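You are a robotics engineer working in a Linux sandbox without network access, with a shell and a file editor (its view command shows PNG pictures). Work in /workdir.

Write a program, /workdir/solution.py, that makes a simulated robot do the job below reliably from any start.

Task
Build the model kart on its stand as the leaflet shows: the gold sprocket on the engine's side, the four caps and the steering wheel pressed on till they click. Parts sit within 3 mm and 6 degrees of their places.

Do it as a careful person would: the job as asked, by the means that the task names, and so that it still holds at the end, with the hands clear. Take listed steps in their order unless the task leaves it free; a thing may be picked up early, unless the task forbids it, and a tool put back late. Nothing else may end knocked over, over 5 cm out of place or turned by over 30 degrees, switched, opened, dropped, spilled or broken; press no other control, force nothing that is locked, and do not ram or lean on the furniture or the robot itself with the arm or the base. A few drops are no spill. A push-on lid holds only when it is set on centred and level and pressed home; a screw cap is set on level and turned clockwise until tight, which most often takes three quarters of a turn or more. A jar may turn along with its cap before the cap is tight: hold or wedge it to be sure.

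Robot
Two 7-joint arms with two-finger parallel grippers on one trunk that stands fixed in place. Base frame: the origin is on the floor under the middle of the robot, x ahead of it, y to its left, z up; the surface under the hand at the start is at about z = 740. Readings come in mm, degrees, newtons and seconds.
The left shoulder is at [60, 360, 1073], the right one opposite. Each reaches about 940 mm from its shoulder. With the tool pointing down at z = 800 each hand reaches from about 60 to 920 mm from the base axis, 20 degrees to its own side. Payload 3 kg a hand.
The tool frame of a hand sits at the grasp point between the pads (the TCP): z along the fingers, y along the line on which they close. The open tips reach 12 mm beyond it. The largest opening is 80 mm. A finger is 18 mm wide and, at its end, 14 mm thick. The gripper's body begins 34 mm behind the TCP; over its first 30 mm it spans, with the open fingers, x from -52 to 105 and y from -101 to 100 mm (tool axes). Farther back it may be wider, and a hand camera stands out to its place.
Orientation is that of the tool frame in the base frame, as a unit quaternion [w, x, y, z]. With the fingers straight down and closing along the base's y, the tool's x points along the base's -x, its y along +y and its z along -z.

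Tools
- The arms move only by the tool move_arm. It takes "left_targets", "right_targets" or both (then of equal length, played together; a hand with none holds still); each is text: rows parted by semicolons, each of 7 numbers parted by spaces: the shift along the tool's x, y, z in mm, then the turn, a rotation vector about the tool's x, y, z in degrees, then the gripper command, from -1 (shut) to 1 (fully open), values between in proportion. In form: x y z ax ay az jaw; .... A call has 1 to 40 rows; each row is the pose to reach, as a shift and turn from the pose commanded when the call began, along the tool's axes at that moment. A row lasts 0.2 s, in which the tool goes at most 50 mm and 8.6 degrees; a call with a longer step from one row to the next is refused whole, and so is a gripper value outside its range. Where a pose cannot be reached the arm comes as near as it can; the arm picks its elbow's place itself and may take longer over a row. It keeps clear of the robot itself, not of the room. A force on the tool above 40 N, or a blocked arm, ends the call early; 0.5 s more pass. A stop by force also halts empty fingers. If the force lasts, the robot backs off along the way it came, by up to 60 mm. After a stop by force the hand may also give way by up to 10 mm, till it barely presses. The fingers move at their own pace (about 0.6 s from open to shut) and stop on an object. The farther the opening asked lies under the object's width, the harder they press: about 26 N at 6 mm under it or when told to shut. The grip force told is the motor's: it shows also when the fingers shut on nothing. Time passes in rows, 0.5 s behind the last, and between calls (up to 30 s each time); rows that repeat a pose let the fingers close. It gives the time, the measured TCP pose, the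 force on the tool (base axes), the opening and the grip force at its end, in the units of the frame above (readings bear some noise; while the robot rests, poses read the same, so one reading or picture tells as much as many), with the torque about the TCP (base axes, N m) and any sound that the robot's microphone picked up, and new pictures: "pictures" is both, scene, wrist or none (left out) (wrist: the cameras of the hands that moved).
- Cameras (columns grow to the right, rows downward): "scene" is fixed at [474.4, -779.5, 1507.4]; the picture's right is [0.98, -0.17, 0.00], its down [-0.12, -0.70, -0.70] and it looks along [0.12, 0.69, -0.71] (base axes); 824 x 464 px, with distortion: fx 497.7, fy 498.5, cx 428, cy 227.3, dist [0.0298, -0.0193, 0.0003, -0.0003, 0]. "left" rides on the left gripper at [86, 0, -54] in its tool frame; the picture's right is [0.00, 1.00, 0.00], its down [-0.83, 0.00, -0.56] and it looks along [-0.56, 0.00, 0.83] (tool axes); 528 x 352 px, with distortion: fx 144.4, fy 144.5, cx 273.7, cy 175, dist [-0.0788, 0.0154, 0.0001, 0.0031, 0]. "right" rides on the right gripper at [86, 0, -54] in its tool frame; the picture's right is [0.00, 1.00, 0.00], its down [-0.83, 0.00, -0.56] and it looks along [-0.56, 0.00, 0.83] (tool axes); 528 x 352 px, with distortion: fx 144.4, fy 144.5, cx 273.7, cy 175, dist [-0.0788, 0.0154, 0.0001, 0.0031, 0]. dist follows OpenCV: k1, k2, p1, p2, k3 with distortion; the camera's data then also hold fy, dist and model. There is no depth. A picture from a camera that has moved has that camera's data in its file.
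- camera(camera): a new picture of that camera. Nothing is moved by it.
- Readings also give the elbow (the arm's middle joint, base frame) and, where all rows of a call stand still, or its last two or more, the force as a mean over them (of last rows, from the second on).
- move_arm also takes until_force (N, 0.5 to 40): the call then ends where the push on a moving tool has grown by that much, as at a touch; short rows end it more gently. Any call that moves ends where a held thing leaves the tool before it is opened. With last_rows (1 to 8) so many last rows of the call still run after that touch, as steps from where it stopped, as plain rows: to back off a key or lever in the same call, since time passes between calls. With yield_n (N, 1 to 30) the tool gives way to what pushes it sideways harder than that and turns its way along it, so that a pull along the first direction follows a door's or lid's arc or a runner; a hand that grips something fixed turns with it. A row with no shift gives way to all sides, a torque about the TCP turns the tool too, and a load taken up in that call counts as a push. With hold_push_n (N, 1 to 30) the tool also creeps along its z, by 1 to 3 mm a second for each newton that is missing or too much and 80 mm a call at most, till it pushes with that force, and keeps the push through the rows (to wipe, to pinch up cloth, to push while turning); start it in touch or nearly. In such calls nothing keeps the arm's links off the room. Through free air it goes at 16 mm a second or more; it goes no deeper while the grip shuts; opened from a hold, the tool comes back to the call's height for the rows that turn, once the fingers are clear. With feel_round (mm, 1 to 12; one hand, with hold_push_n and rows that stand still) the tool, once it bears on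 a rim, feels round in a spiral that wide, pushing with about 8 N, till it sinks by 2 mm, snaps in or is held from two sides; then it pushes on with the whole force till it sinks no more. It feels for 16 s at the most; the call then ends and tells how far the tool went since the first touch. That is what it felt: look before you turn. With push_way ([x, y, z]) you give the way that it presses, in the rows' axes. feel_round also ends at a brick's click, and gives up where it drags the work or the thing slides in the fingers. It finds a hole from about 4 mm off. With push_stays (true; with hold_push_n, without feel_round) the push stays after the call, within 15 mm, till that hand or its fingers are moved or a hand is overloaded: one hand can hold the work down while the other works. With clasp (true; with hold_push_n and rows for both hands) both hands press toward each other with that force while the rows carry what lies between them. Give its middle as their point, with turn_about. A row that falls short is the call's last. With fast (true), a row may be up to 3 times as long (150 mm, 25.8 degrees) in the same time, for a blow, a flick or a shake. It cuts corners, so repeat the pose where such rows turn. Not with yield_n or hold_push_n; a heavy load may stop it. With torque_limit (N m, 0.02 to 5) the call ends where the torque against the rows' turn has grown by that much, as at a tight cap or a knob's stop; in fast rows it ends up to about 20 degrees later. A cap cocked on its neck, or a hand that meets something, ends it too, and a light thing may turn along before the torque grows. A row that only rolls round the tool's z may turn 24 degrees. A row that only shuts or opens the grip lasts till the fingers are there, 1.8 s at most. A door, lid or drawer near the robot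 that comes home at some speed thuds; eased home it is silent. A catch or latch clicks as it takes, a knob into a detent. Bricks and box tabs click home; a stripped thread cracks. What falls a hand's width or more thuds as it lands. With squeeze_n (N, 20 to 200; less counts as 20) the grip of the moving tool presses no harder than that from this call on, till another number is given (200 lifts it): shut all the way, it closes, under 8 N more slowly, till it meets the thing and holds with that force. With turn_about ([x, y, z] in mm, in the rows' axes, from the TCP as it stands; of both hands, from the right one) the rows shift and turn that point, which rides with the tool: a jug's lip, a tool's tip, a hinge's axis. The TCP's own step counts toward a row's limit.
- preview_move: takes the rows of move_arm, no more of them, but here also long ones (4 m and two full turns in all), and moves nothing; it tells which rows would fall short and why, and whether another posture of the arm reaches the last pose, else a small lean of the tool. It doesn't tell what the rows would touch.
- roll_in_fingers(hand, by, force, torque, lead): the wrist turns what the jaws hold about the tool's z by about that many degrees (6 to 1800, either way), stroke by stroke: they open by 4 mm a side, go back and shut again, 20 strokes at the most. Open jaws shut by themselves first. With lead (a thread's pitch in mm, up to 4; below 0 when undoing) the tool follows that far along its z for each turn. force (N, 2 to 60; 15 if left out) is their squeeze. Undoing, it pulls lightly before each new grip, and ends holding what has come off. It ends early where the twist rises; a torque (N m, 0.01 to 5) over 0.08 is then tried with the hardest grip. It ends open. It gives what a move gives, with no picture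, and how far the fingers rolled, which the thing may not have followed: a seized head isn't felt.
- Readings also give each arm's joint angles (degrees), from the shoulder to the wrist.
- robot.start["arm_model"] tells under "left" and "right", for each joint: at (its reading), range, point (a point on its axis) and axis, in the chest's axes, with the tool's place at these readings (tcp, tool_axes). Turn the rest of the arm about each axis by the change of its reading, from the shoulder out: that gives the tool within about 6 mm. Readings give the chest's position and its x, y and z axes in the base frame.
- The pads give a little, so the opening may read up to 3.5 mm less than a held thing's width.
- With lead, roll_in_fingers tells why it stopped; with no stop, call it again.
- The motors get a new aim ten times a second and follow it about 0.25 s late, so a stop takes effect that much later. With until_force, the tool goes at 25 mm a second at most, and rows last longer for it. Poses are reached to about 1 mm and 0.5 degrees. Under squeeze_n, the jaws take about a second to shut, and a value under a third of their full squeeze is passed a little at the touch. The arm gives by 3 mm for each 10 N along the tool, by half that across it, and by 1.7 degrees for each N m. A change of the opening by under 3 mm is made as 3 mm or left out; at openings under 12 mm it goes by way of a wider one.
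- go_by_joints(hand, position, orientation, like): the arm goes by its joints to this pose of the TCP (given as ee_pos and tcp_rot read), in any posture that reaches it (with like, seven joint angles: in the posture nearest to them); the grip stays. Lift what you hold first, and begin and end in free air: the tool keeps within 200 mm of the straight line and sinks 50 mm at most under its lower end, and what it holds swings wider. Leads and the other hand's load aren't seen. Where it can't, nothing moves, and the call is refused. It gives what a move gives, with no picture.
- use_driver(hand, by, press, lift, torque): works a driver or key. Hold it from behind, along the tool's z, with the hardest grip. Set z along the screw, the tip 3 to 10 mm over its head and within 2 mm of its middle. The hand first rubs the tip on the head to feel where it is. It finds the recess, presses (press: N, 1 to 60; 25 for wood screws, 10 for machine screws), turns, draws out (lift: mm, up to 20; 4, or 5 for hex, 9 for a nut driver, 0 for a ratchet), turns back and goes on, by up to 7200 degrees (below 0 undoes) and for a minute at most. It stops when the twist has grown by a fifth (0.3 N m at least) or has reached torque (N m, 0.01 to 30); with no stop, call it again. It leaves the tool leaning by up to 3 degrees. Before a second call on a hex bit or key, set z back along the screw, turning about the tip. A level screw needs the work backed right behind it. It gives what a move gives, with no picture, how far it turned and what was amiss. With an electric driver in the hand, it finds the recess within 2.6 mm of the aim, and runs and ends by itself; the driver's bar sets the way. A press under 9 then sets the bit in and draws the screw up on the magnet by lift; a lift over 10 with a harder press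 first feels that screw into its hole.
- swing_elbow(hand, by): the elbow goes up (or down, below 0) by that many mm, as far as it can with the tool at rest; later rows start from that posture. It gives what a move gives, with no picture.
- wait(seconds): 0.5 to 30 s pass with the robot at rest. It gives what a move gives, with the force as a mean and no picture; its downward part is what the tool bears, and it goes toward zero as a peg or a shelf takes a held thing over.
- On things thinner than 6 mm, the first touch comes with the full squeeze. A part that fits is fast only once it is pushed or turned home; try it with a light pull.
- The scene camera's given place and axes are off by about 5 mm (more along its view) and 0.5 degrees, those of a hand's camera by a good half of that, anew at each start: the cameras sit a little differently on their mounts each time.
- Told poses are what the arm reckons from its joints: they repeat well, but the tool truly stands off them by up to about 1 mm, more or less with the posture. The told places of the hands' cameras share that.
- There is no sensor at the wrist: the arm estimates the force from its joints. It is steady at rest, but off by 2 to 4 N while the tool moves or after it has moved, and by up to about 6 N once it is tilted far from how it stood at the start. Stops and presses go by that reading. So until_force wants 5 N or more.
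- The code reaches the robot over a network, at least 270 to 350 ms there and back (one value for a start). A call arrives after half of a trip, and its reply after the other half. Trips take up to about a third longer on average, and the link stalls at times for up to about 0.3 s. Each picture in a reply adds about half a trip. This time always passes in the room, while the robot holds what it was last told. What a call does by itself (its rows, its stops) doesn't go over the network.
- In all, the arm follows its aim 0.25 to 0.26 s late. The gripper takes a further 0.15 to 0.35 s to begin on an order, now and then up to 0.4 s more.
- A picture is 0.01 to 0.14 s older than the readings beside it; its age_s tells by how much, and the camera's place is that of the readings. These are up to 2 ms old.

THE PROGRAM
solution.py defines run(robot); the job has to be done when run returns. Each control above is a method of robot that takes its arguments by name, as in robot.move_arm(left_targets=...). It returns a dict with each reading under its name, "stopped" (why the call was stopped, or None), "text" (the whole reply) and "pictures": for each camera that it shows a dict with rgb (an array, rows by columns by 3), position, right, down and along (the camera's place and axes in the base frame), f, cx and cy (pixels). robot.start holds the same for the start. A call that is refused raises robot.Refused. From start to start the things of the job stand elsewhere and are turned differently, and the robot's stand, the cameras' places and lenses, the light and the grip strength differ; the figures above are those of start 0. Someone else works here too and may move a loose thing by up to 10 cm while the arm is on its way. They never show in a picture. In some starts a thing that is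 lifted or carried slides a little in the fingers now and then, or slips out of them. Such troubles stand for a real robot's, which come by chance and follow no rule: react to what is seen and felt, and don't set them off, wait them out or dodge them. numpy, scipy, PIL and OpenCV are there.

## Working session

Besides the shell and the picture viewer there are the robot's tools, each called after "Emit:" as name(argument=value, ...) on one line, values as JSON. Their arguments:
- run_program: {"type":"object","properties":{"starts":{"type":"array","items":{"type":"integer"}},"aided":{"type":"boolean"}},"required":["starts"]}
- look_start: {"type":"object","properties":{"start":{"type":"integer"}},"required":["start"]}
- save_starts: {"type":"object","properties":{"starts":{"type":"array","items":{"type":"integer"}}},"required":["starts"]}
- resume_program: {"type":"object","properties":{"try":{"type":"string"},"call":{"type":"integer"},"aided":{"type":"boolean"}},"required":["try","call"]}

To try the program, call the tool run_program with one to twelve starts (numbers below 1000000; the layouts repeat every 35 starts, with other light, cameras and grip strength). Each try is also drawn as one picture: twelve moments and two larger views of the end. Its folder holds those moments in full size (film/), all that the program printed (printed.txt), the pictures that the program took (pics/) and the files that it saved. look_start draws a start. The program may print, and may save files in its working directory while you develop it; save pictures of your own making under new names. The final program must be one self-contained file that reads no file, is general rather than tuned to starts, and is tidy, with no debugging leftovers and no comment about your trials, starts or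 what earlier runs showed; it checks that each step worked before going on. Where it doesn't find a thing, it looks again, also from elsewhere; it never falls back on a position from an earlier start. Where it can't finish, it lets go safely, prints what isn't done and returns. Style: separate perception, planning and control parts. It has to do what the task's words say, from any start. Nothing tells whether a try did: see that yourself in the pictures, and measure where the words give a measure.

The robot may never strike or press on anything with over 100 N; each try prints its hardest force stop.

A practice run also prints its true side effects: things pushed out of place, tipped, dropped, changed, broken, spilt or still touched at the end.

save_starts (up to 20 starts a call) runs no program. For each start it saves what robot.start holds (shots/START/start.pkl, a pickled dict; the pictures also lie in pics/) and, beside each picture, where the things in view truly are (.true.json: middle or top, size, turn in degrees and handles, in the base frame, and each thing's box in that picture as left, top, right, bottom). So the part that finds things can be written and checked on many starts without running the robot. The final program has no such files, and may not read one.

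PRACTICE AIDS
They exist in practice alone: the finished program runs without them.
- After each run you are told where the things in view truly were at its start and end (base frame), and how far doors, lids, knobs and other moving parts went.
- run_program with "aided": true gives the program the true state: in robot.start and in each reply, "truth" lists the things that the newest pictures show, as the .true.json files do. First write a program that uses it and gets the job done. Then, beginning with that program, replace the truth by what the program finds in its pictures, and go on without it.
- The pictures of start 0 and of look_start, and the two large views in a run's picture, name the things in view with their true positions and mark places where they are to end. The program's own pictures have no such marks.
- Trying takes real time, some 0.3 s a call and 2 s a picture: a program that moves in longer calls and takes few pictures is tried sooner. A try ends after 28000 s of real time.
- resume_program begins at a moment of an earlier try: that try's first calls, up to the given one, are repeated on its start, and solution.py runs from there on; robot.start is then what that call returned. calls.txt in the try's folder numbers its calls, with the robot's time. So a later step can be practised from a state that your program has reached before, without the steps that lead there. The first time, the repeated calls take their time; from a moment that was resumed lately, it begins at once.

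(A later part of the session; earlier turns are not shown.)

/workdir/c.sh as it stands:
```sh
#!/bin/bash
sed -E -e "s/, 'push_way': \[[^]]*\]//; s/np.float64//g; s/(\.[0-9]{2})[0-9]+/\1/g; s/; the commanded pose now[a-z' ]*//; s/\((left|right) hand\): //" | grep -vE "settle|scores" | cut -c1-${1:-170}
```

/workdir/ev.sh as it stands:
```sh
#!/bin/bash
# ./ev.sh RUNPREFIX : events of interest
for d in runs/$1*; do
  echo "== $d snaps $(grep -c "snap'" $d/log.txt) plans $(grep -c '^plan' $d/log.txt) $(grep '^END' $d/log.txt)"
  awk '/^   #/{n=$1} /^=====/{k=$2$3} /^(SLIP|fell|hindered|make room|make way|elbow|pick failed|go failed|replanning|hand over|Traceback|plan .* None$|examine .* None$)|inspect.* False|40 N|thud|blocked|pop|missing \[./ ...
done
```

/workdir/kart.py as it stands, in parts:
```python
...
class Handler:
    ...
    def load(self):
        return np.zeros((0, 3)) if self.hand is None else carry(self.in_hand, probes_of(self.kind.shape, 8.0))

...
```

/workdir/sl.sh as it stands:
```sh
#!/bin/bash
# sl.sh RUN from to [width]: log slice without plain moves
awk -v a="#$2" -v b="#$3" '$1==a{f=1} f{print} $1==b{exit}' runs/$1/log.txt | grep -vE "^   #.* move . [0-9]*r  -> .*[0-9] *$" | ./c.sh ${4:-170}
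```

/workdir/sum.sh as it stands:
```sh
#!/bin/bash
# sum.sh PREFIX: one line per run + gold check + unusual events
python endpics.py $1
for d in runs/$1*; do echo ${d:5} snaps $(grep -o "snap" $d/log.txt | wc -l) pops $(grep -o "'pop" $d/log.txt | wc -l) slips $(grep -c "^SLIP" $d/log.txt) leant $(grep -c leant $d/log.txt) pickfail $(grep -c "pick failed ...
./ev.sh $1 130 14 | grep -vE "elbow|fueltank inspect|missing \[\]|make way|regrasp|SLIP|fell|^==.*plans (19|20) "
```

Emit:
run_program(starts=[223,231,232,233,234,235,236,237,238], aided=true)

```text
start 223: the program ran to its end; ended at 1194 s after 575 calls; force stops 0; side effects: none; picture: runs/044_start223/film.png
truly, at the start (base frame, mm): kart rear axle middle [743.0, 135.0, 770.0], turned -90.0 degrees; kart front wheel middle [748.0, -246.0, 768.0], turned 127.0 degrees; side pod middle [512.0, 82.0, 751.0], turned 91.0 degrees; kart front wheel middle [817.0, -153.0, 768.0], turned -155.0 degrees; side pod middle [555.0, -158.0, 761.0], turned -90.0 degrees; kart seat middle [811.0, 227.0, 779.0], turned -90.0 degrees; kart engine middle [751.0, 237.0, 772.0], turned -131.0 degrees; kart radiator middle [607.0, 212.0, 775.0], turned -69.0 degrees; kart silencer middle [633.0, 410.0, 748.0], turned -137.0 degrees; steering column middle [758.0, -367.0, 776.0], turned -123.0 degrees; kart fuel tank middle [802.0, -325.0, 766.0], turned -25.0 degrees; number panel middle [668.0, -355.0, 777.0], turned -104.0 degrees; nose cone middle [580.0, -481.0, 761.0], turned 176.0 degrees; kart rear bumper middle [715.0, 305.0, 764.0], turned -99.0 degrees; axle cap middle [668.0, 364.0, 752.0], turned 66.0 degrees; kingpin cap middle [764.0, -174.0, 756.0], turned -9.0 degrees
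truly, at the end (base frame, mm): kart rear axle middle [696.0, 15.0, 781.0], turned -90.0 degrees; kart front wheel middle [757.0, -146.0, 779.0], turned -90.0 degrees; side pod middle [622.0, -63.0, 779.0], turned 90.0 degrees; kart front wheel middle [634.0, -146.0, 779.0], turned 90.0 degrees; side pod middle [769.0, -63.0, 779.0], turned -90.0 degrees; kart seat middle [696.0, -30.0, 797.0], turned -90.0 degrees; kart engine middle [656.0, -31.0, 790.0], turned -90.0 degrees; kart radiator middle [737.0, -32.0, 793.0], turned 90.0 degrees; kart silencer middle [696.0, 44.0, 784.0], turned -90.0 degrees; steering column middle [696.0, -86.0, 794.0], turned -90.0 degrees; kart fuel tank middle [696.0, -119.0, 784.0], turned 89.0 degrees; number panel middle [696.0, -153.0, 795.0], turned -91.0 degrees; nose cone middle [696.0, -191.0, 779.0], turned -90.0 degrees; kart rear bumper middle [696.0, 68.0, 782.0], turned 90.0 degrees; axle cap middle [742.0, 15.0, 792.0], turned -90.0 degrees; kingpin cap middle [744.0, -146.0, 793.0], turned 21.0 degrees
The kart is built.

start 231: the program ran to its end; ended at 1115 s after 544 calls; force stops 0; side effects: none; picture: runs/044_start231/film.png
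truly, at the start (base frame, mm): kart rear axle middle [793.0, 135.0, 770.0], turned -90.0 degrees; kart front wheel middle [854.0, -384.0, 768.0], turned -33.0 degrees; side pod middle [556.0, -13.0, 752.0], turned 78.0 degrees; kart front wheel middle [865.0, -207.0, 768.0], turned 77.0 degrees; side pod middle [605.0, -158.0, 761.0], turned -90.0 degrees; kart seat middle [896.0, 62.0, 779.0], turned 145.0 degrees; kart engine middle [740.0, 208.0, 772.0], turned -143.0 degrees; kart radiator middle [658.0, 335.0, 775.0], turned 65.0 degrees; kart silencer middle [723.0, 275.0, 766.0], turned -95.0 degrees; steering column middle [745.0, -371.0, 776.0], turned 22.0 degrees; kart fuel tank middle [782.0, -281.0, 766.0], turned 117.0 degrees; number panel middle [845.0, -315.0, 777.0], turned 13.0 degrees; nose cone middle [661.0, -459.0, 761.0], turned -101.0 degrees; kart rear bumper middle [856.0, 332.0, 764.0], turned 167.0 degrees; axle cap middle [613.0, 366.0, 747.0], turned -7.0 degrees; kingpin cap middle [760.0, -231.0, 756.0], turned -136.0 degrees
truly, at the end (base frame, mm): kart rear axle middle [745.0, 14.0, 781.0], turned -90.0 degrees; kart front wheel middle [807.0, -146.0, 779.0], turned -90.0 degrees; side pod middle [672.0, -64.0, 779.0], turned 91.0 degrees; kart front wheel middle [684.0, -147.0, 779.0], turned 91.0 degrees; side pod middle [819.0, -63.0, 779.0], turned -90.0 degrees; kart seat middle [745.0, -30.0, 797.0], turned -90.0 degrees; kart engine middle [705.0, -32.0, 790.0], turned -89.0 degrees; kart radiator middle [787.0, -32.0, 793.0], turned 90.0 degrees; kart silencer middle [745.0, 43.0, 784.0], turned -90.0 degrees; steering column middle [745.0, -87.0, 794.0], turned -90.0 degrees; kart fuel tank middle [745.0, -120.0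, 784.0], turned 90.0 degrees; number panel middle [746.0, -154.0, 795.0], turned -90.0 degrees; nose cone middle [746.0, -191.0, 779.0], turned -89.0 degrees; kart rear bumper middle [745.0, 67.0, 782.0], turned 90.0 degrees; axle cap middle [699.0, 14.0, 792.0], turned 90.0 degrees; axle cap middle [791.0, 14.0, 792.0], turned 91.0 degrees
The kart is built.

start 232: the program ran to its end; ended at 1205 s after 590 calls; force stops 0; side effects: none; picture: runs/044_start232/film.png
truly, at the start (base frame, mm): kart rear axle middle [693.0, 285.0, 770.0], turned -90.0 degrees; kart front wheel middle [768.0, -131.0, 768.0], turned 73.0 degrees; side pod middle [506.0, 168.0, 761.0], turned -90.0 degrees; kart front wheel middle [706.0, -146.0, 768.0], turned -154.0 degrees; side pod middle [506.0, -8.0, 761.0], turned -90.0 degrees; kart seat middle [807.0, 133.0, 779.0], turned 19.0 degrees; kart engine middle [729.0, 397.0, 772.0], turned -41.0 degrees; kart radiator middle [517.0, 409.0, 775.0], turned 104.0 degrees; kart silencer middle [628.0, 432.0, 766.0], turned 115.0 degrees; steering column middle [667.0, -266.0, 776.0], turned 150.0 degrees; kart fuel tank middle [624.0, -249.0, 766.0], turned -95.0 degrees; number panel middle [621.0, -185.0, 777.0], turned 0.0 degrees; nose cone middle [659.0, -378.0, 752.0], turned -143.0 degrees; kart rear bumper middle [773.0, 532.0, 749.0], turned -84.0 degrees; axle cap middle [471.0, 343.0, 753.0], turned -20.0 degrees; kingpin cap middle [748.0, -235.0, 756.0], turned 77.0 degrees
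truly, at the end (base frame, mm): kart rear axle middle [645.0, 164.0, 781.0], turned -90.0 degrees; kart front wheel middle [584.0, 4.0, 779.0], turned 90.0 degrees; side pod middle [572.0, 86.0, 779.0], turned 90.0 degrees; kart front wheel middle [707.0, 4.0, 779.0], turned -90.0 degrees; side pod middle [719.0, 87.0, 779.0], turned -90.0 degrees; kart seat middle [646.0, 120.0, 797.0], turned -90.0 degrees; kart engine middle [605.0, 119.0, 790.0], turned -90.0 degrees; kart radiator middle [687.0, 118.0, 793.0], turned -90.0 degrees; kart silencer middle [646.0, 194.0, 784.0], turned 90.0 degrees; steering column middle [646.0, 63.0, 794.0], turned -90.0 degrees; kart fuel tank middle [646.0, 30.0, 784.0], turned -90.0 degrees; number panel middle [646.0, -3.0, 795.0], turned -90.0 degrees; nose cone middle [646.0, -41.0, 779.0], turned -90.0 degrees; kart rear bumper middle [646.0, 217.0, 782.0], turned -90.0 degrees; axle cap middle [600.0, 165.0, 792.0], turned -90.0 degrees; kingpin cap middle [694.0, 4.0, 793.0], turned 91.0 degrees
The kart is built.

start 233: the program ran to its end; ended at 1180 s after 565 calls; force stops 0; side effects: none; picture: runs/044_start233/film.png
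truly, at the start (base frame, mm): kart rear axle middle [593.0, 285.0, 770.0], turned -90.0 degrees; kart front wheel middle [678.0, -151.0, 768.0], turned -75.0 degrees; side pod middle [406.0, 168.0, 761.0], turned -90.0 degrees; kart front wheel middle [575.0, -139.0, 768.0], turned -81.0 degrees; side pod middle [405.0, -8.0, 761.0], turned -90.0 degrees; kart seat middle [661.0, 377.0, 779.0], turned -90.0 degrees; kart engine middle [606.0, 385.0, 772.0], turned -66.0 degrees; kart radiator middle [425.0, 544.0, 753.0], turned -166.0 degrees; kart silencer middle [431.0, 441.0, 766.0], turned -150.0 degrees; steering column middle [597.0, -285.0, 776.0], turned 52.0 degrees; kart fuel tank middle [539.0, -188.0, 766.0], turned 73.0 degrees; number panel middle [493.0, -242.0, 777.0], turned 177.0 degrees; nose cone middle [550.0, -367.0, 752.0], turned -107.0 degrees; kart rear bumper middle [692.0, 446.0, 764.0], turned 94.0 degrees; axle cap middle [363.0, 263.0, 747.0], turned 105.0 degrees; kingpin cap middle [686.0, -233.0, 756.0], turned -128.0 degrees
truly, at the end (base frame, mm): kart rear axle middle [546.0, 164.0, 781.0], turned -90.0 degrees; kart front wheel middle [606.0, 3.0, 779.0], turned -90.0 degrees; side pod middle [619.0, 86.0, 779.0], turned -90.0 degrees; kart front wheel middle [483.0, 4.0, 779.0], turned 90.0 degrees; side pod middle [472.0, 87.0, 779.0], turned 90.0 degrees; kart seat middle [546.0, 119.0, 797.0], turned -90.0 degrees; kart engine middle [505.0, 118.0, 790.0], turned -91.0 degrees; kart radiator middle [586.0, 117.0, 793.0], turned -90.0 degrees; kart silencer middle [546.0, 194.0, 784.0], turned 90.0 degrees; steering column middle [545.0, 63.0, 794.0], turned -91.0 degrees; kart fuel tank middle [545.0, 30.0, 784.0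], turned 90.0 degrees; number panel middle [545.0, -3.0, 795.0], turned -90.0 degrees; nose cone middle [544.0, -41.0, 779.0], turned -90.0 degrees; kart rear bumper middle [546.0, 218.0, 782.0], turned -90.0 degrees; axle cap middle [592.0, 164.0, 792.0], turned -90.0 degrees; kingpin cap middle [593.0, 3.0, 793.0], turned 38.0 degrees
The kart is built.

start 234: the program ran to its end; ended at 1146 s after 553 calls; force stops 0; side effects: none; picture: runs/044_start234/film.png
truly, at the start (base frame, mm): kart rear axle middle [743.0, 185.0, 770.0], turned -90.0 degrees; kart front wheel middle [788.0, -261.0, 768.0], turned -134.0 degrees; side pod middle [556.0, 68.0, 761.0], turned -90.0 degrees; kart front wheel middle [713.0, -235.0, 769.0], turned -90.0 degrees; side pod middle [556.0, -108.0, 761.0], turned -90.0 degrees; kart seat middle [856.0, -55.0, 779.0], turned 112.0 degrees; kart engine middle [704.0, 302.0, 772.0], turned -118.0 degrees; kart radiator middle [564.0, 399.0, 775.0], turned 118.0 degrees; kart silencer middle [659.0, 276.0, 766.0], turned 0.0 degrees; steering column middle [711.0, -347.0, 776.0], turned -23.0 degrees; kart fuel tank middle [820.0, -171.0, 766.0], turned -18.0 degrees; number panel middle [663.0, -292.0, 777.0], turned -16.0 degrees; nose cone middle [788.0, -421.0, 761.0], turned 160.0 degrees; kart rear bumper middle [745.0, 365.0, 764.0], turned -90.0 degrees; axle cap middle [563.0, 268.0, 756.0], turned 24.0 degrees; kingpin cap middle [629.0, -228.0, 756.0], turned -90.0 degrees
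truly, at the end (base frame, mm): kart rear axle middle [695.0, 65.0, 781.0], turned -90.0 degrees; kart front wheel middle [633.0, -97.0, 779.0], turned 90.0 degrees; side pod middle [622.0, -14.0, 779.0], turned 90.0 degrees; kart front wheel middle [756.0, -97.0, 779.0], turned -90.0 degrees; side pod middle [769.0, -14.0, 779.0], turned -90.0 degrees; kart seat middle [695.0, 20.0, 797.0], turned -90.0 degrees; kart engine middle [655.0, 18.0, 790.0], turned -90.0 degrees; kart radiator middle [736.0, 17.0, 793.0], turned -90.0 degrees; kart silencer middle [695.0, 93.0, 784.0], turned -90.0 degrees; steering column middle [695.0, -37.0, 794.0], turned -90.0 degrees; kart fuel tank middle [695.0, -70.0, 784.0], turned -90.0 degrees; number panel middle [695.0, -103.0, 795.0], turned -90.0 degrees; nose cone middle [695.0, -141.0, 779.0], turned -90.0 degrees; kart rear bumper middle [695.0, 118.0, 782.0], turned 90.0 degrees; axle cap middle [741.0, 64.0, 792.0], turned -90.0 degrees; kingpin cap middle [647.0, -96.0, 793.0], turned -60.0 degrees
The kart is built.

start 235: the program ran to its end; ended at 985 s after 497 calls; force stops 0; side effects: none; picture: runs/044_start235/film.png
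truly, at the start (base frame, mm): kart rear axle middle [693.0, 185.0, 770.0], turned -90.0 degrees; kart front wheel middle [750.0, -235.0, 769.0], turned -90.0 degrees; side pod middle [506.0, 68.0, 761.0], turned -90.0 degrees; kart front wheel middle [784.0, -181.0, 768.0], turned -9.0 degrees; side pod middle [505.0, -108.0, 761.0], turned -90.0 degrees; kart seat middle [792.0, 35.0, 779.0], turned -112.0 degrees; kart engine middle [658.0, 264.0, 772.0], turned -133.0 degrees; kart radiator middle [567.0, 240.0, 775.0], turned -96.0 degrees; kart silencer middle [579.0, 425.0, 748.0], turned 85.0 degrees; steering column middle [663.0, -287.0, 776.0], turned -39.0 degrees; kart fuel tank middle [758.0, -119.0, 766.0], turned 125.0 degrees; number panel middle [669.0, -185.0, 777.0], turned -93.0 degrees; nose cone middle [645.0, -471.0, 751.0], turned 110.0 degrees; kart rear bumper middle [763.0, 340.0, 764.0], turned -35.0 degrees; axle cap middle [520.0, 297.0, 756.0], turned -110.0 degrees; kingpin cap middle [707.0, -210.0, 756.0], turned 177.0 degrees
truly, at the end (base frame, mm): kart rear axle middle [644.0, 65.0, 781.0], turned -90.0 degrees; kart front wheel middle [707.0, -96.0, 779.0], turned -89.0 degrees; side pod middle [572.0, -13.0, 779.0], turned 90.0 degrees; kart front wheel middle [583.0, -96.0, 779.0], turned 90.0 degrees; side pod middle [718.0, -13.0, 779.0], turned -90.0 degrees; kart seat middle [645.0, 20.0, 797.0], turned -89.0 degrees; kart engine middle [605.0, 19.0, 790.0], turned -90.0 degrees; kart radiator middle [686.0, 18.0, 793.0], turned 90.0 degrees; kart silencer middle [645.0, 94.0, 784.0], turned -90.0 degrees; steering column middle [645.0, -36.0, 794.0], turned -91.0 degrees; kart fuel tank middle [645.0, -69.0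, 784.0], turned -90.0 degrees; number panel middle [645.0, -103.0, 795.0], turned -90.0 degrees; nose cone middle [646.0, -140.0, 779.0], turned -90.0 degrees; kart rear bumper middle [645.0, 118.0, 782.0], turned 90.0 degrees; axle cap middle [691.0, 65.0, 792.0], turned 90.0 degrees; kingpin cap middle [597.0, -96.0, 793.0], turned -136.0 degrees
The kart is built.

start 236: the program ran to its end; ended at 1070 s after 545 calls; force stops 0; side effects: none; picture: runs/044_start236/film.png
truly, at the start (base frame, mm): kart rear axle middle [738.0, 22.0, 770.0], turned 163.0 degrees; kart front wheel middle [724.0, -198.0, 768.0], turned -114.0 degrees; side pod middle [456.0, 68.0, 761.0], turned -90.0 degrees; kart front wheel middle [626.0, -214.0, 768.0], turned 97.0 degrees; side pod middle [455.0, -108.0, 761.0], turned -90.0 degrees; kart seat middle [775.0, 256.0, 776.0], turned -21.0 degrees; kart engine middle [606.0, 256.0, 772.0], turned 84.0 degrees; kart radiator middle [699.0, 440.0, 747.0], turned 117.0 degrees; kart silencer middle [553.0, 303.0, 766.0], turned -87.0 degrees; steering column middle [654.0, -327.0, 776.0], turned -122.0 degrees; kart fuel tank middle [729.0, -299.0, 766.0], turned 57.0 degrees; number panel middle [543.0, -345.0, 777.0], turned 21.0 degrees; nose cone middle [581.0, -452.0, 759.0], turned -27.0 degrees; kart rear bumper middle [716.0, 338.0, 764.0], turned 93.0 degrees; axle cap middle [434.0, 345.0, 756.0], turned 121.0 degrees; kingpin cap middle [520.0, -299.0, 756.0], turned 34.0 degrees
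truly, at the end (base frame, mm): kart rear axle middle [595.0, 64.0, 781.0], turned -90.0 degrees; kart front wheel middle [656.0, -97.0, 779.0], turned -90.0 degrees; side pod middle [521.0, -13.0, 779.0], turned 90.0 degrees; kart front wheel middle [533.0, -97.0, 779.0], turned 90.0 degrees; side pod middle [668.0, -13.0, 779.0], turned -90.0 degrees; kart seat middle [595.0, 19.0, 797.0], turned -90.0 degrees; kart engine middle [555.0, 18.0, 790.0], turned -91.0 degrees; kart radiator middle [636.0, 17.0, 793.0], turned 90.0 degrees; kart silencer middle [594.0, 94.0, 784.0], turned -90.0 degrees; steering column middle [595.0, -37.0, 794.0], turned -90.0 degrees; kart fuel tank middle [595.0, -70.0, 784.0], turned 89.0 degrees; number panel middle [595.0, -103.0, 795.0], turned -90.0 degrees; nose cone middle [595.0, -141.0, 779.0], turned -90.0 degrees; kart rear bumper middle [595.0, 117.0, 782.0], turned -90.0 degrees; axle cap middle [641.0, 64.0, 792.0], turned 90.0 degrees; kingpin cap middle [547.0, -97.0, 793.0], turned 155.0 degrees
The kart is built.

start 237: the program ran to its end; ended at 952 s after 499 calls; force stops 0; side effects: none; picture: runs/044_start237/film.png
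truly, at the start (base frame, mm): kart rear axle middle [694.0, 124.0, 760.0], turned -3.0 degrees; kart front wheel middle [569.0, -230.0, 768.0], turned 36.0 degrees; side pod middle [306.0, 68.0, 761.0], turned -90.0 degrees; kart front wheel middle [500.0, -181.0, 768.0], turned -9.0 degrees; side pod middle [305.0, -108.0, 761.0], turned -90.0 degrees; kart seat middle [561.0, 277.0, 779.0], turned -90.0 degrees; kart engine middle [501.0, 305.0, 772.0], turned -119.0 degrees; kart radiator middle [469.0, 412.0, 765.0], turned 106.0 degrees; kart silencer middle [287.0, 337.0, 766.0], turned -84.0 degrees; steering column middle [456.0, -284.0, 776.0], turned -155.0 degrees; kart fuel tank middle [511.0, -264.0, 766.0], turned 144.0 degrees; number panel middle [400.0, -301.0, 777.0], turned -3.0 degrees; nose cone middle [431.0, -475.0, 756.0], turned 8.0 degrees; kart rear bumper middle [495.0, 365.0, 764.0], turned -90.0 degrees; axle cap middle [421.0, 424.0, 747.0], turned -138.0 degrees; kingpin cap middle [572.0, -160.0, 756.0], turned -22.0 degrees
truly, at the end (base frame, mm): kart rear axle middle [445.0, 64.0, 781.0], turned 90.0 degrees; kart front wheel middle [384.0, -97.0, 779.0], turned 90.0 degrees; side pod middle [372.0, -14.0, 779.0], turned 90.0 degrees; kart front wheel middle [507.0, -97.0, 779.0], turned -91.0 degrees; side pod middle [519.0, -13.0, 779.0], turned -90.0 degrees; kart seat middle [446.0, 19.0, 797.0], turned -90.0 degrees; kart engine middle [406.0, 18.0, 790.0], turned -89.0 degrees; kart radiator middle [486.0, 17.0, 793.0], turned 90.0 degrees; kart silencer middle [446.0, 93.0, 784.0], turned 90.0 degrees; steering column middle [446.0, -37.0, 794.0], turned -90.0 degrees; kart fuel tank middle [446.0, -69.0, 784.0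], turned 90.0 degrees; number panel middle [446.0, -103.0, 795.0], turned -90.0 degrees; nose cone middle [445.0, -141.0, 779.0], turned -90.0 degrees; kart rear bumper middle [446.0, 117.0, 782.0], turned -90.0 degrees; axle cap middle [400.0, 64.0, 792.0], turned 89.0 degrees; kingpin cap middle [494.0, -97.0, 793.0], turned -22.0 degrees
The kart is built.

start 238: the program ran to its end; ended at 1214 s after 615 calls; force stops 0; side effects: none; picture: runs/044_start238/film.png
truly, at the start (base frame, mm): kart rear axle middle [693.0, 285.0, 770.0], turned -90.0 degrees; kart front wheel middle [773.0, -94.0, 768.0], turned 72.0 degrees; side pod middle [506.0, 168.0, 761.0], turned -90.0 degrees; kart front wheel middle [786.0, -1.0, 768.0], turned 122.0 degrees; side pod middle [505.0, -8.0, 761.0], turned -90.0 degrees; kart seat middle [761.0, 377.0, 779.0], turned -90.0 degrees; kart engine middle [683.0, 373.0, 772.0], turned -90.0 degrees; kart radiator middle [555.0, 401.0, 775.0], turned -59.0 degrees; kart silencer middle [482.0, 340.0, 766.0], turned -2.0 degrees; steering column middle [704.0, -191.0, 776.0], turned -42.0 degrees; kart fuel tank middle [750.0, -173.0, 766.0], turned 123.0 degrees; number panel middle [613.0, -189.0, 777.0], turned -165.0 degrees; nose cone middle [685.0, -362.0, 751.0], turned -88.0 degrees; kart rear bumper middle [684.0, 488.0, 764.0], turned -106.0 degrees; axle cap middle [468.0, 423.0, 752.0], turned 6.0 degrees; kingpin cap middle [637.0, -249.0, 756.0], turned -162.0 degrees
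truly, at the end (base frame, mm): kart rear axle middle [645.0, 165.0, 781.0], turned -90.0 degrees; kart front wheel middle [707.0, 3.0, 779.0], turned -91.0 degrees; side pod middle [572.0, 87.0, 779.0], turned 90.0 degrees; kart front wheel middle [584.0, 4.0, 779.0], turned 90.0 degrees; side pod middle [719.0, 87.0, 779.0], turned -90.0 degrees; kart seat middle [646.0, 120.0, 797.0], turned -90.0 degrees; kart engine middle [606.0, 119.0, 790.0], turned -89.0 degrees; kart radiator middle [686.0, 118.0, 793.0], turned -90.0 degrees; kart silencer middle [646.0, 194.0, 784.0], turned -90.0 degrees; steering column middle [646.0, 64.0, 794.0], turned -90.0 degrees; kart fuel tank middle [646.0, 31.0, 784.0], turned 90.0 degrees; number panel middle [646.0, -2.0, 795.0], turned -90.0 degrees; nose cone middle [646.0, -41.0, 779.0], turned -90.0 degrees; kart rear bumper middle [646.0, 218.0, 782.0], turned 90.0 degrees; axle cap middle [600.0, 165.0, 792.0], turned -90.0 degrees; kingpin cap middle [598.0, 4.0, 793.0], turned -56.0 degrees
The kart is built.
```

```bash
cd /workdir; export OMP_NUM_THREADS=1 OPENBLAS_NUM_THREADS=1; ./sum.sh 044 | cut -c1-170; diff <(awk '{print $4}' runs/043_start223/calls.txt) <(awk '{print $4}' runs/044_start223/calls.txt) | head -20
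```

```text
gold pixels [engine side, radiator side] 223:[523   0] 231:[1256    0] 232:[656   0] 233:[275   0] 234:[617   0] 235:[438   0] 236:[402   0] 237:[568   0] 238:[563   0]
044_start223 snaps 5 pops 0 slips 0 leant 0 pickfail 1 plans 22 40N 0
044_start231 snaps 5 pops 0 slips 0 leant 0 pickfail 0 plans 20 40N 0
044_start232 snaps 5 pops 0 slips 0 leant 0 pickfail 1 plans 23 40N 0
044_start233 snaps 5 pops 0 slips 2 leant 0 pickfail 0 plans 22 40N 0
044_start234 snaps 5 pops 0 slips 0 leant 0 pickfail 0 plans 21 40N 0
044_start235 snaps 5 pops 0 slips 0 leant 0 pickfail 0 plans 19 40N 0
044_start236 snaps 5 pops 0 slips 0 leant 0 pickfail 0 plans 21 40N 0
044_start237 snaps 5 pops 0 slips 0 leant 0 pickfail 0 plans 19 40N 0
044_start238 snaps 5 pops 0 slips 3 leant 0 pickfail 0 plans 24 40N 0
== runs/044_start223 snaps 5 plans 22 END real 1007 cpu 118
#361 silencer pick failed 80.0 71.60
#282 radiator inspect radiator 1 [0.2 -0.2 1.6 | 1.9 0.1 -0.2] 0.33 False
== runs/044_start232 snaps 5 plans 23 END real 1027 cpu 149
#457 rearbumper pick failed 20.6 22.52
== runs/044_start233 snaps 5 plans 22 END real 973 cpu 112
#135 frontwheel go failed left (218.78, 96.83) [ -96.2   91.4   97.9  151.2  -86.7   84.3 -208.5]
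#259 radiator go failed left (100.31, 13.44) [-73.3 -57.1 134.8 104.  164.8 -32.8 106.8]
#260 radiator go failed left (108.92, 156.20) [-72.2 -53.7 133.4 106.1 163.3 -33.   92.1]
#267 radiator go failed left (119.48, 45.30) [-97.2 -60.1 125.5  97.   83.   94.8  28.9]
== runs/044_start234 snaps 5 plans 21 END real 966 cpu 111
#395 steeringcolumn go failed right (118.57, 0.14) [ 116.2  -58.2 -111.7  113.3  -65.4   60.3 -113.7]
== runs/044_start236 snaps 5 plans 21 END real 940 cpu 114
#443 numberpanel examine number panel None
#69 rearaxle go failed left (120.18, 0.16) [-134.2  -57.   139.6   80.8   40.5   57.1  -33.7]
#163 frontwheel examine front wheel None
== runs/044_start238 snaps 5 plans 24 END real 1059 cpu 114
79d78
< swing_elbow
87a87
> move_arm
139,142d138
< move_arm
< go_by_joints
< move_arm
< move_arm
145d140
< camera
147d141
< camera
149d142
< camera
157d149
< camera
159d150
< camera
161d151
```

```bash
cd /workdir && ./sl.sh 044_start223 340 400 170 | head -60; python - <<'E'
import json,glob,numpy as np
fs=sorted(glob.glob('runs/043_start223/pics/*.json'),key=lambda g:int(g.split('/')[-1].split('_')[0]))
print(' '.join('%s:%s'%(f.split('/')[-1][:5].rstrip('_'),','.join('%d'%v for v in json.load(open(f))['position'])) for f in fs[::1] if 230<int(f.split('/')[-1].split('_')[0])<520))
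E
```

```text
   #340 pic r
in hand [-0.5 -0.0 -1.0 | -0.1 -0.7 -0.0] 0.75 at 802.7 -324.7 806.0 yaw -24 tilt 1 TRUE  tank [ 0.3 -1.3 -0. ] yaw -25.0 tilt 1
   #342 pic r
in hand [-0.3 -0.0 0.2 | -0.0 1.3 -0.1] 0.99 at 694.4 -119.3 812.6 yaw 90 tilt 1 TRUE  tank [ 0.6 -0.7  0.4] yaw 89.0 tilt 1
   #343 t712 move r 6r {'until_force': 10.5} -> [695.7, -119.3, 799.5] F[-1.0, 0.1, -1.2] w25.7  
   #344 pic r
in hand [-0.6 -0.1 0.2 | -0.0 -0.2 -0.1] 1.03 at 694.8 -119.0 794.8 yaw 91 tilt 0 TRUE  tank [ 1.2 -0.   1.2] yaw 90.0 tilt 1
chassis [0.2 0.4 0.0 | 0.1 -0.1 -0.1] 0.57 1848
aim [0.2 0.8 11.0 | 0.1 -0.3 0.6]
   #345 t714 move r 2r {'until_force': 7.0} -> [696.8, -118.9, 798.4] F[-0.5, 0.0, -1.7] w25.7  
   #346 t718 move r 17r {'until_force': 7.0} -> [695.7, -119.3, 788.4] F[-1.9, -0.3, -0.5] w25.7 row 15 TOUCH
down [ 0.1 -0.7 -0.3]
   #349 pic r
inspect fuel tank 1 [-0.2 0.2 -0.7 | -0.6 -0.4 -2.2] 1.03 True at 695.2 -119.4 783.1 yaw 88 tilt 1 TRUE  tank [ 0.8 -0.6  0.9] yaw 89.0 tilt 0
== checkpoint 349 fitted 11 real 641 cpu 72 MB 441
===== silencer
   #352 pic l
   #354 pic l
examine silencer (1.08, array([0.3, 0.1]), 'at 633.0 410.2 748.7 yaw -136 tilt 83 TRUE encer [ 0.  -0.2 -0.7] yaw -137.0 tilt 85')
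   #356 pic l
   #358 pic l
examine silencer (1.05, array([0.2, 0.1]), 'at 633.1 410.3 748.7 yaw -136 tilt 83 TRUE encer [-0.1 -0.3 -0.7] yaw -137.0 tilt 85')
plan silencer ('left', False, False, 7.5, 71.60, 80.0, 80.0, '[627.2 404.7 757.7 | -58.9 147.0 11.9]', '[7.9 0.0 25.5 | 0.0 -120.0 -0.0]')
   #360 pic l
confirm [-0.2 0.4 1.0 | -0.1 -1.8 -0.3] 0.56 [-0.4 0.1 -0.0 | -0.1 -0.1 0.0] 0.49 at 633.0 410.4 748.3 yaw 44 tilt 83 TRUE encer [ 0.  -0.4 -0.3] yaw -137.0 tilt 85
   #361 t759 move l 8r {'until_force': 7.0} -> [628.1, 404.7, 763.2] F[-1.3, -0.3, -1.1] w80.0 row 8 TOUCH
reach False [-3.2 -0.5 -4.7 | 0.1 0.8 -0.1]
pick failed 80.0 71.60
elbow left [ -5.  32.  -3. 125. -68.  13. 102.] [ 34.  39. -31. 131.  20.   1.  34.] [293.0, 254.1, 1275.9]
   #364 t764 swin l 1r {'hand': 'left', 'by': 300} -> [627.6, 404.3, 783.1] F[-0.7, 1.7, -0.9] w80.0  {'left hand out of reach, approached as far as the arm can': 'row 1'
      now [ 23.  35. -28. 130. -30.   2.  75.] [297.1, 303.0, 1291.0]
   #366 pic l
   #368 pic l
examine silencer (1.06, array([0.1, 0.1]), 'at 633.2 410.4 748.6 yaw -136 tilt 83 TRUE encer [-0.2 -0.4 -0.6] yaw -137.0 tilt 85')
   #370 pic l
   #372 pic l
examine silencer (1.03, array([0.3, 0.4]), 'at 633.4 410.5 748.4 yaw -136 tilt 83 TRUE encer [-0.4 -0.5 -0.4] yaw -137.0 tilt 85')
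plan silencer ('left', False, False, 8.5, 71.60, 80.0, 80.0, '[632.9 410.0 756.5 | -58.6 147.1 11.8]', '[7.9 0.0 18.0 | 0.0 -120.0 -0.0]')
   #374 pic l
confirm [1.0 0.2 1.3 | -0.4 -3.6 -0.1] 0.54 [-0.2 0.1 0.0 | -0.1 -0.2 0.1] 0.5 at 633.3 410.5 748.2 yaw 44 tilt 83 TRUE encer [-0.3 -0.5 -0.2] yaw -137.0 tilt 85
   #375 t795 move l 8r {'until_force': 7.0} -> [633.2, 408.7, 756.5] F[-0.3, 1.1, 0.5] w80.0  
   #376 t796 move l 2r {'until_force': 7.0} -> [632.9, 410.4, 756.6] F[0.2, 0.4, -0.3] w80.0  
reach True [-0.8 0.5 0.3 | -0.3 0.2 0.1]
grip 71.0 71.60
   #378 t800 move l 6r {'until_force': 14.0} -> [632.2, 409.5, 772.7] F[-1.8, 0.7, -1.6] w71.0  
   #380 pic l
in hand [0.5 0.1 0.3 | 0.1 0.2 -0.1] 0.61 at 632.4 410.1 787.5 yaw 48 tilt 83 TRUE encer [-0.4 -0.1  0.5] yaw -136.0 tilt 85
   #382 t810 move l 7r {'until_force': 7.0} -> [610.0, 185.7, 774.0] F[-1.3, -1.2, 1.8] w71.0  
   #383 t812 move l 7r {'until_force': 7.0} -> [610.4, 185.8, 769.6] F[-2.3, -0.3, 3.9] w71.0  
   #387 pic l
   #389 pic l
examine silencer (1.17, array([3.9, 9.2]), 'at 606.3 188.3 766.8 yaw -30 tilt 0 TRUE encer [-0.3 -0.3 -0.8] yaw 150.0 tilt 0')
   #391 pic l
   #393 pic l
examine silencer (1.15, array([0.2, 0.3]), 'at 606.3 188.5 766.7 yaw 150 tilt 0 TRUE encer [-0.3 -0.5 -0.7] yaw 150.0 tilt 0')
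plan silencer ('left', True, False, 1.3, 17.25, 31.25, 24.25, '[606.3 188.5 782.3 | 89.8 -156.0 -0.0]', '[0.0 0.0 31.9 | 127.3 -127.3 -0.0]')
   #395 pic l
confirm [-0.0 0.1 -0.1 | -0.7 0.3 -0.8] 0.47 [-0.0 0.1 -0.1 | -0.1 0.0 -0.3] 0.51 at 606.3 188.6 766.6 yaw -30 tilt 0 TRUE encer [-0.3 -0.6 -0.6] yaw 150.0 tilt 0
   #396 t838 move l 8r {'until_force': 7.0} -> [606.7, 187.3, 782.6] F[-1.0, 0.9, 0.8] w31.2  
   #397 t840 move l 2r {'until_force': 7.0} -> [606.3, 189.1, 782.8] F[-0.9, 2.5, 0.1] w31.2  
232_r:660,-387,945 234_r:660,-514,945 237_r:790,-516,941 239_r:790,-386,940 241_r:789,-258,940 243_r:789,-129,941 245_r:790,-1,941 247_r:846,-1,944 250_r:846,-129,944 252_r:845,-258,944 254_r:846,-386,944 256_r:845,-516,944 260_l:618,148,879 262_l:720,208,880 264_l:764,136,865 270_l:764,138,907 278_r:510,-145,920 280_r:510,43,920 283_r:634,-26,880 286_r:575,-128,881 289_l:645,-51,842 294_l:645,-51,859 297_l:734,13,881 299_l:735,12,863 309_r:779,-251,880 311_r:838,-146,880 313_r:840,-195,856 318_r:838,-194,869 327_r:673,-230,891 329_r:774,-171,892 331_r:699,-178,856 336_r:698,-178,870 338_r:757,-229,884 340_r:757,-230,865 346_r:756,-229,865 348_r:762,-234,875 350_r:861,-174,906 352_r:856,-231,860 357_r:854,-232,876 359_r:545,-145,890 361_r:544,-144,870 367_r:543,-145,870 369_r:564,-155,920 371_r:468,4,921 373_r:611,8,881 375_r:613,-110,879 377_r:505,-106,854 382_r:506,-107,869 385_r:821,-144,898 387_r:822,-144,876 395_r:625,-218,880 397_r:625,-336,880 399_r:498,-297,855 405_r:499,-298,869 407_r:721,-165,898 409_r:722,-164,877 417_r:795,97,905 419_r:735,201,905 421_r:626,76,850 423_r:723,12,875 427_l:755,205,870 432_l:755,206,871 434_l:695,54,878 436_l:694,54,860 441_l:695,55,874 443_l:680,185,899 445_l:620,288,900 447_l:688,241,871 453_l:688,241,874 455_l:649,-34,917 457_l:649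,-33,861 462_l:651,-33,878 464_l:675,211,897 466_l:736,314,898 468_l:802,295,898 470_l:802,178,898 473_l:687,296,879 478_l:688,296,894 480_l:570,-29,950 482_l:569,-28,883 488_l:569,-29,897 491_r:777,-399,889 493_r:879,-338,889 495_r:768,-403,850 501_r:767,-402,865 503_r:784,-119,870 505_r:784,-118,854 511_r:784,-119,866 514_l:558,435,871 516_l:617,333,871 518_l:707,383,871
```

```bash
cd /workdir && python - <<'E'
import json,glob,numpy as np
fs=sorted(glob.glob('runs/043_start223/pics/*.json'),key=lambda g:int(g.split('/')[-1].split('_')[0]))
print(' '.join('%s:%s'%(f.split('/')[-1][:5].rstrip('_'),','.join('%d'%v for v in json.load(open(f))['position'])) for f in fs[::1] if 60<int(f.split('/')[-1].split('_')[0])<232))
L=[l.split() for l in open('runs/043_start223/calls.txt')]
t=[float(l[1]) for l in L]
print(' '.join('%s:%s:%.0f'%(l[0],l[3][:4],b-a) for l,a,b in zip(L[1:],t,t[1:]) if 95<int(l[0])<200))
E
```

```text
062_r:671,-508,945 065_r:800,-509,944 067_r:799,-380,940 070_r:800,-252,940 072_r:800,-123,941 075_r:856,-124,944 077_r:854,-253,944 079_r:854,-381,945 082_r:854,-511,943 086_l:690,193,892 088_l:691,76,893 091_l:828,133,851 097_l:829,134,866 100_l:782,14,871 102_l:782,14,853 108_l:780,14,862 111_l:593,338,874 114_l:653,441,874 116_l:718,422,875 118_l:718,304,875 121_l:597,414,829 126_l:597,415,844 129_l:665,14,885 131_l:664,14,870 140_l:687,290,869 142_l:628,393,870 145_l:685,286,833 150_l:685,285,848 159_l:649,87,920 161_l:742,250,919 163_l:790,202,880 165_l:790,84,880 172_l:665,117,880 174_l:725,220,880 177_l:703,209,842 179_l:791,83,880 181_l:791,201,880 184_l:725,220,880 186_l:666,117,880 188_l:518,382,944 190_l:519,254,944 192_l:518,126,944 195_l:658,126,944 197_l:658,255,944 199_l:659,383,944 201_l:789,382,940 203_l:788,255,940 205_l:790,126,940 208_l:844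,126,943 210_l:843,254,945 212_l:844,382,943 215_r:520,-516,944 217_r:519,-386,944 220_r:520,-258,945 222_r:521,-129,945 224_r:519,-1,945 226_r:660,-1,945 228_r:659,-129,944 230_r:660,-258,944
96:came:0 97:move:7 98:came:0 99:move:3 100:move:2 101:move:2 102:move:1 103:came:0 104:move:4 105:came:0 106:move:2 107:came:0 108:move:2 109:move:4 110:move:3 111:move:2 112:move:2 113:move:2 114:move:4 115:came:0 116:move:2 117:came:0 118:move:6 119:came:0 120:move:3 121:move:1 122:move:2 123:move:1 124:came:0 125:move:8 126:move:2 127:move:2 128:move:2 129:move:2 130:move:5 131:came:0 132:move:2 133:came:0 134:move:6 135:came:0 136:move:2 137:came:0 138:move:6 139:move:2 140:go_b:1 141:move:2 142:move:3 143:came:0 144:move:2 145:came:0 146:move:4 147:came:0 148:move:6 149:came:0 150:move:2 151:came:0 152:move:9 153:came:0 154:move:2 155:came:0 156:move:7 157:came:0 158:move:2 159:came:0 160:move:2 161:came:0 162:move:2 163:came:0 164:move:2 165:came:0 166:move:2 167:came:0 168:move:2 169:came:0 170:move:2 171:came:0 172:move:3 173:came:0 174:move:8 175:came:0 176:move:2 177:came:0 178:move:2 179:came:1 180:move:7 181:move:2 182:came:0 183:move:2 184:came:0 185:move:2 186:came:0 187:move:2 188:came:0 189:move:2 190:came:0 191:move:2 192:came:0 193:move:2 194:came:0 195:move:2 196:came:0 197:move:2 198:came:0 199:move:2
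```

```bash
cd /workdir && python - <<'E'
import cv2,numpy as np,glob
ns=[126,129,131,145,150,159,161,163,165,177,192,208]
ims=[]
for n in ns:
    f=glob.glob('runs/043_start223/pics/%03d_*.png'%n)[0]; im=cv2.imread(f)[20:300,90:450].copy(); cv2.putText(im,str(n),(2,14),0,.5,(255,255,0),2); ims.append(im)
cv2.imwrite('v/a.png',np.vstack([np.hstack(ims[i:i+4]) for i in range(0,12,4)]))
E
```

```text
(no output)
```

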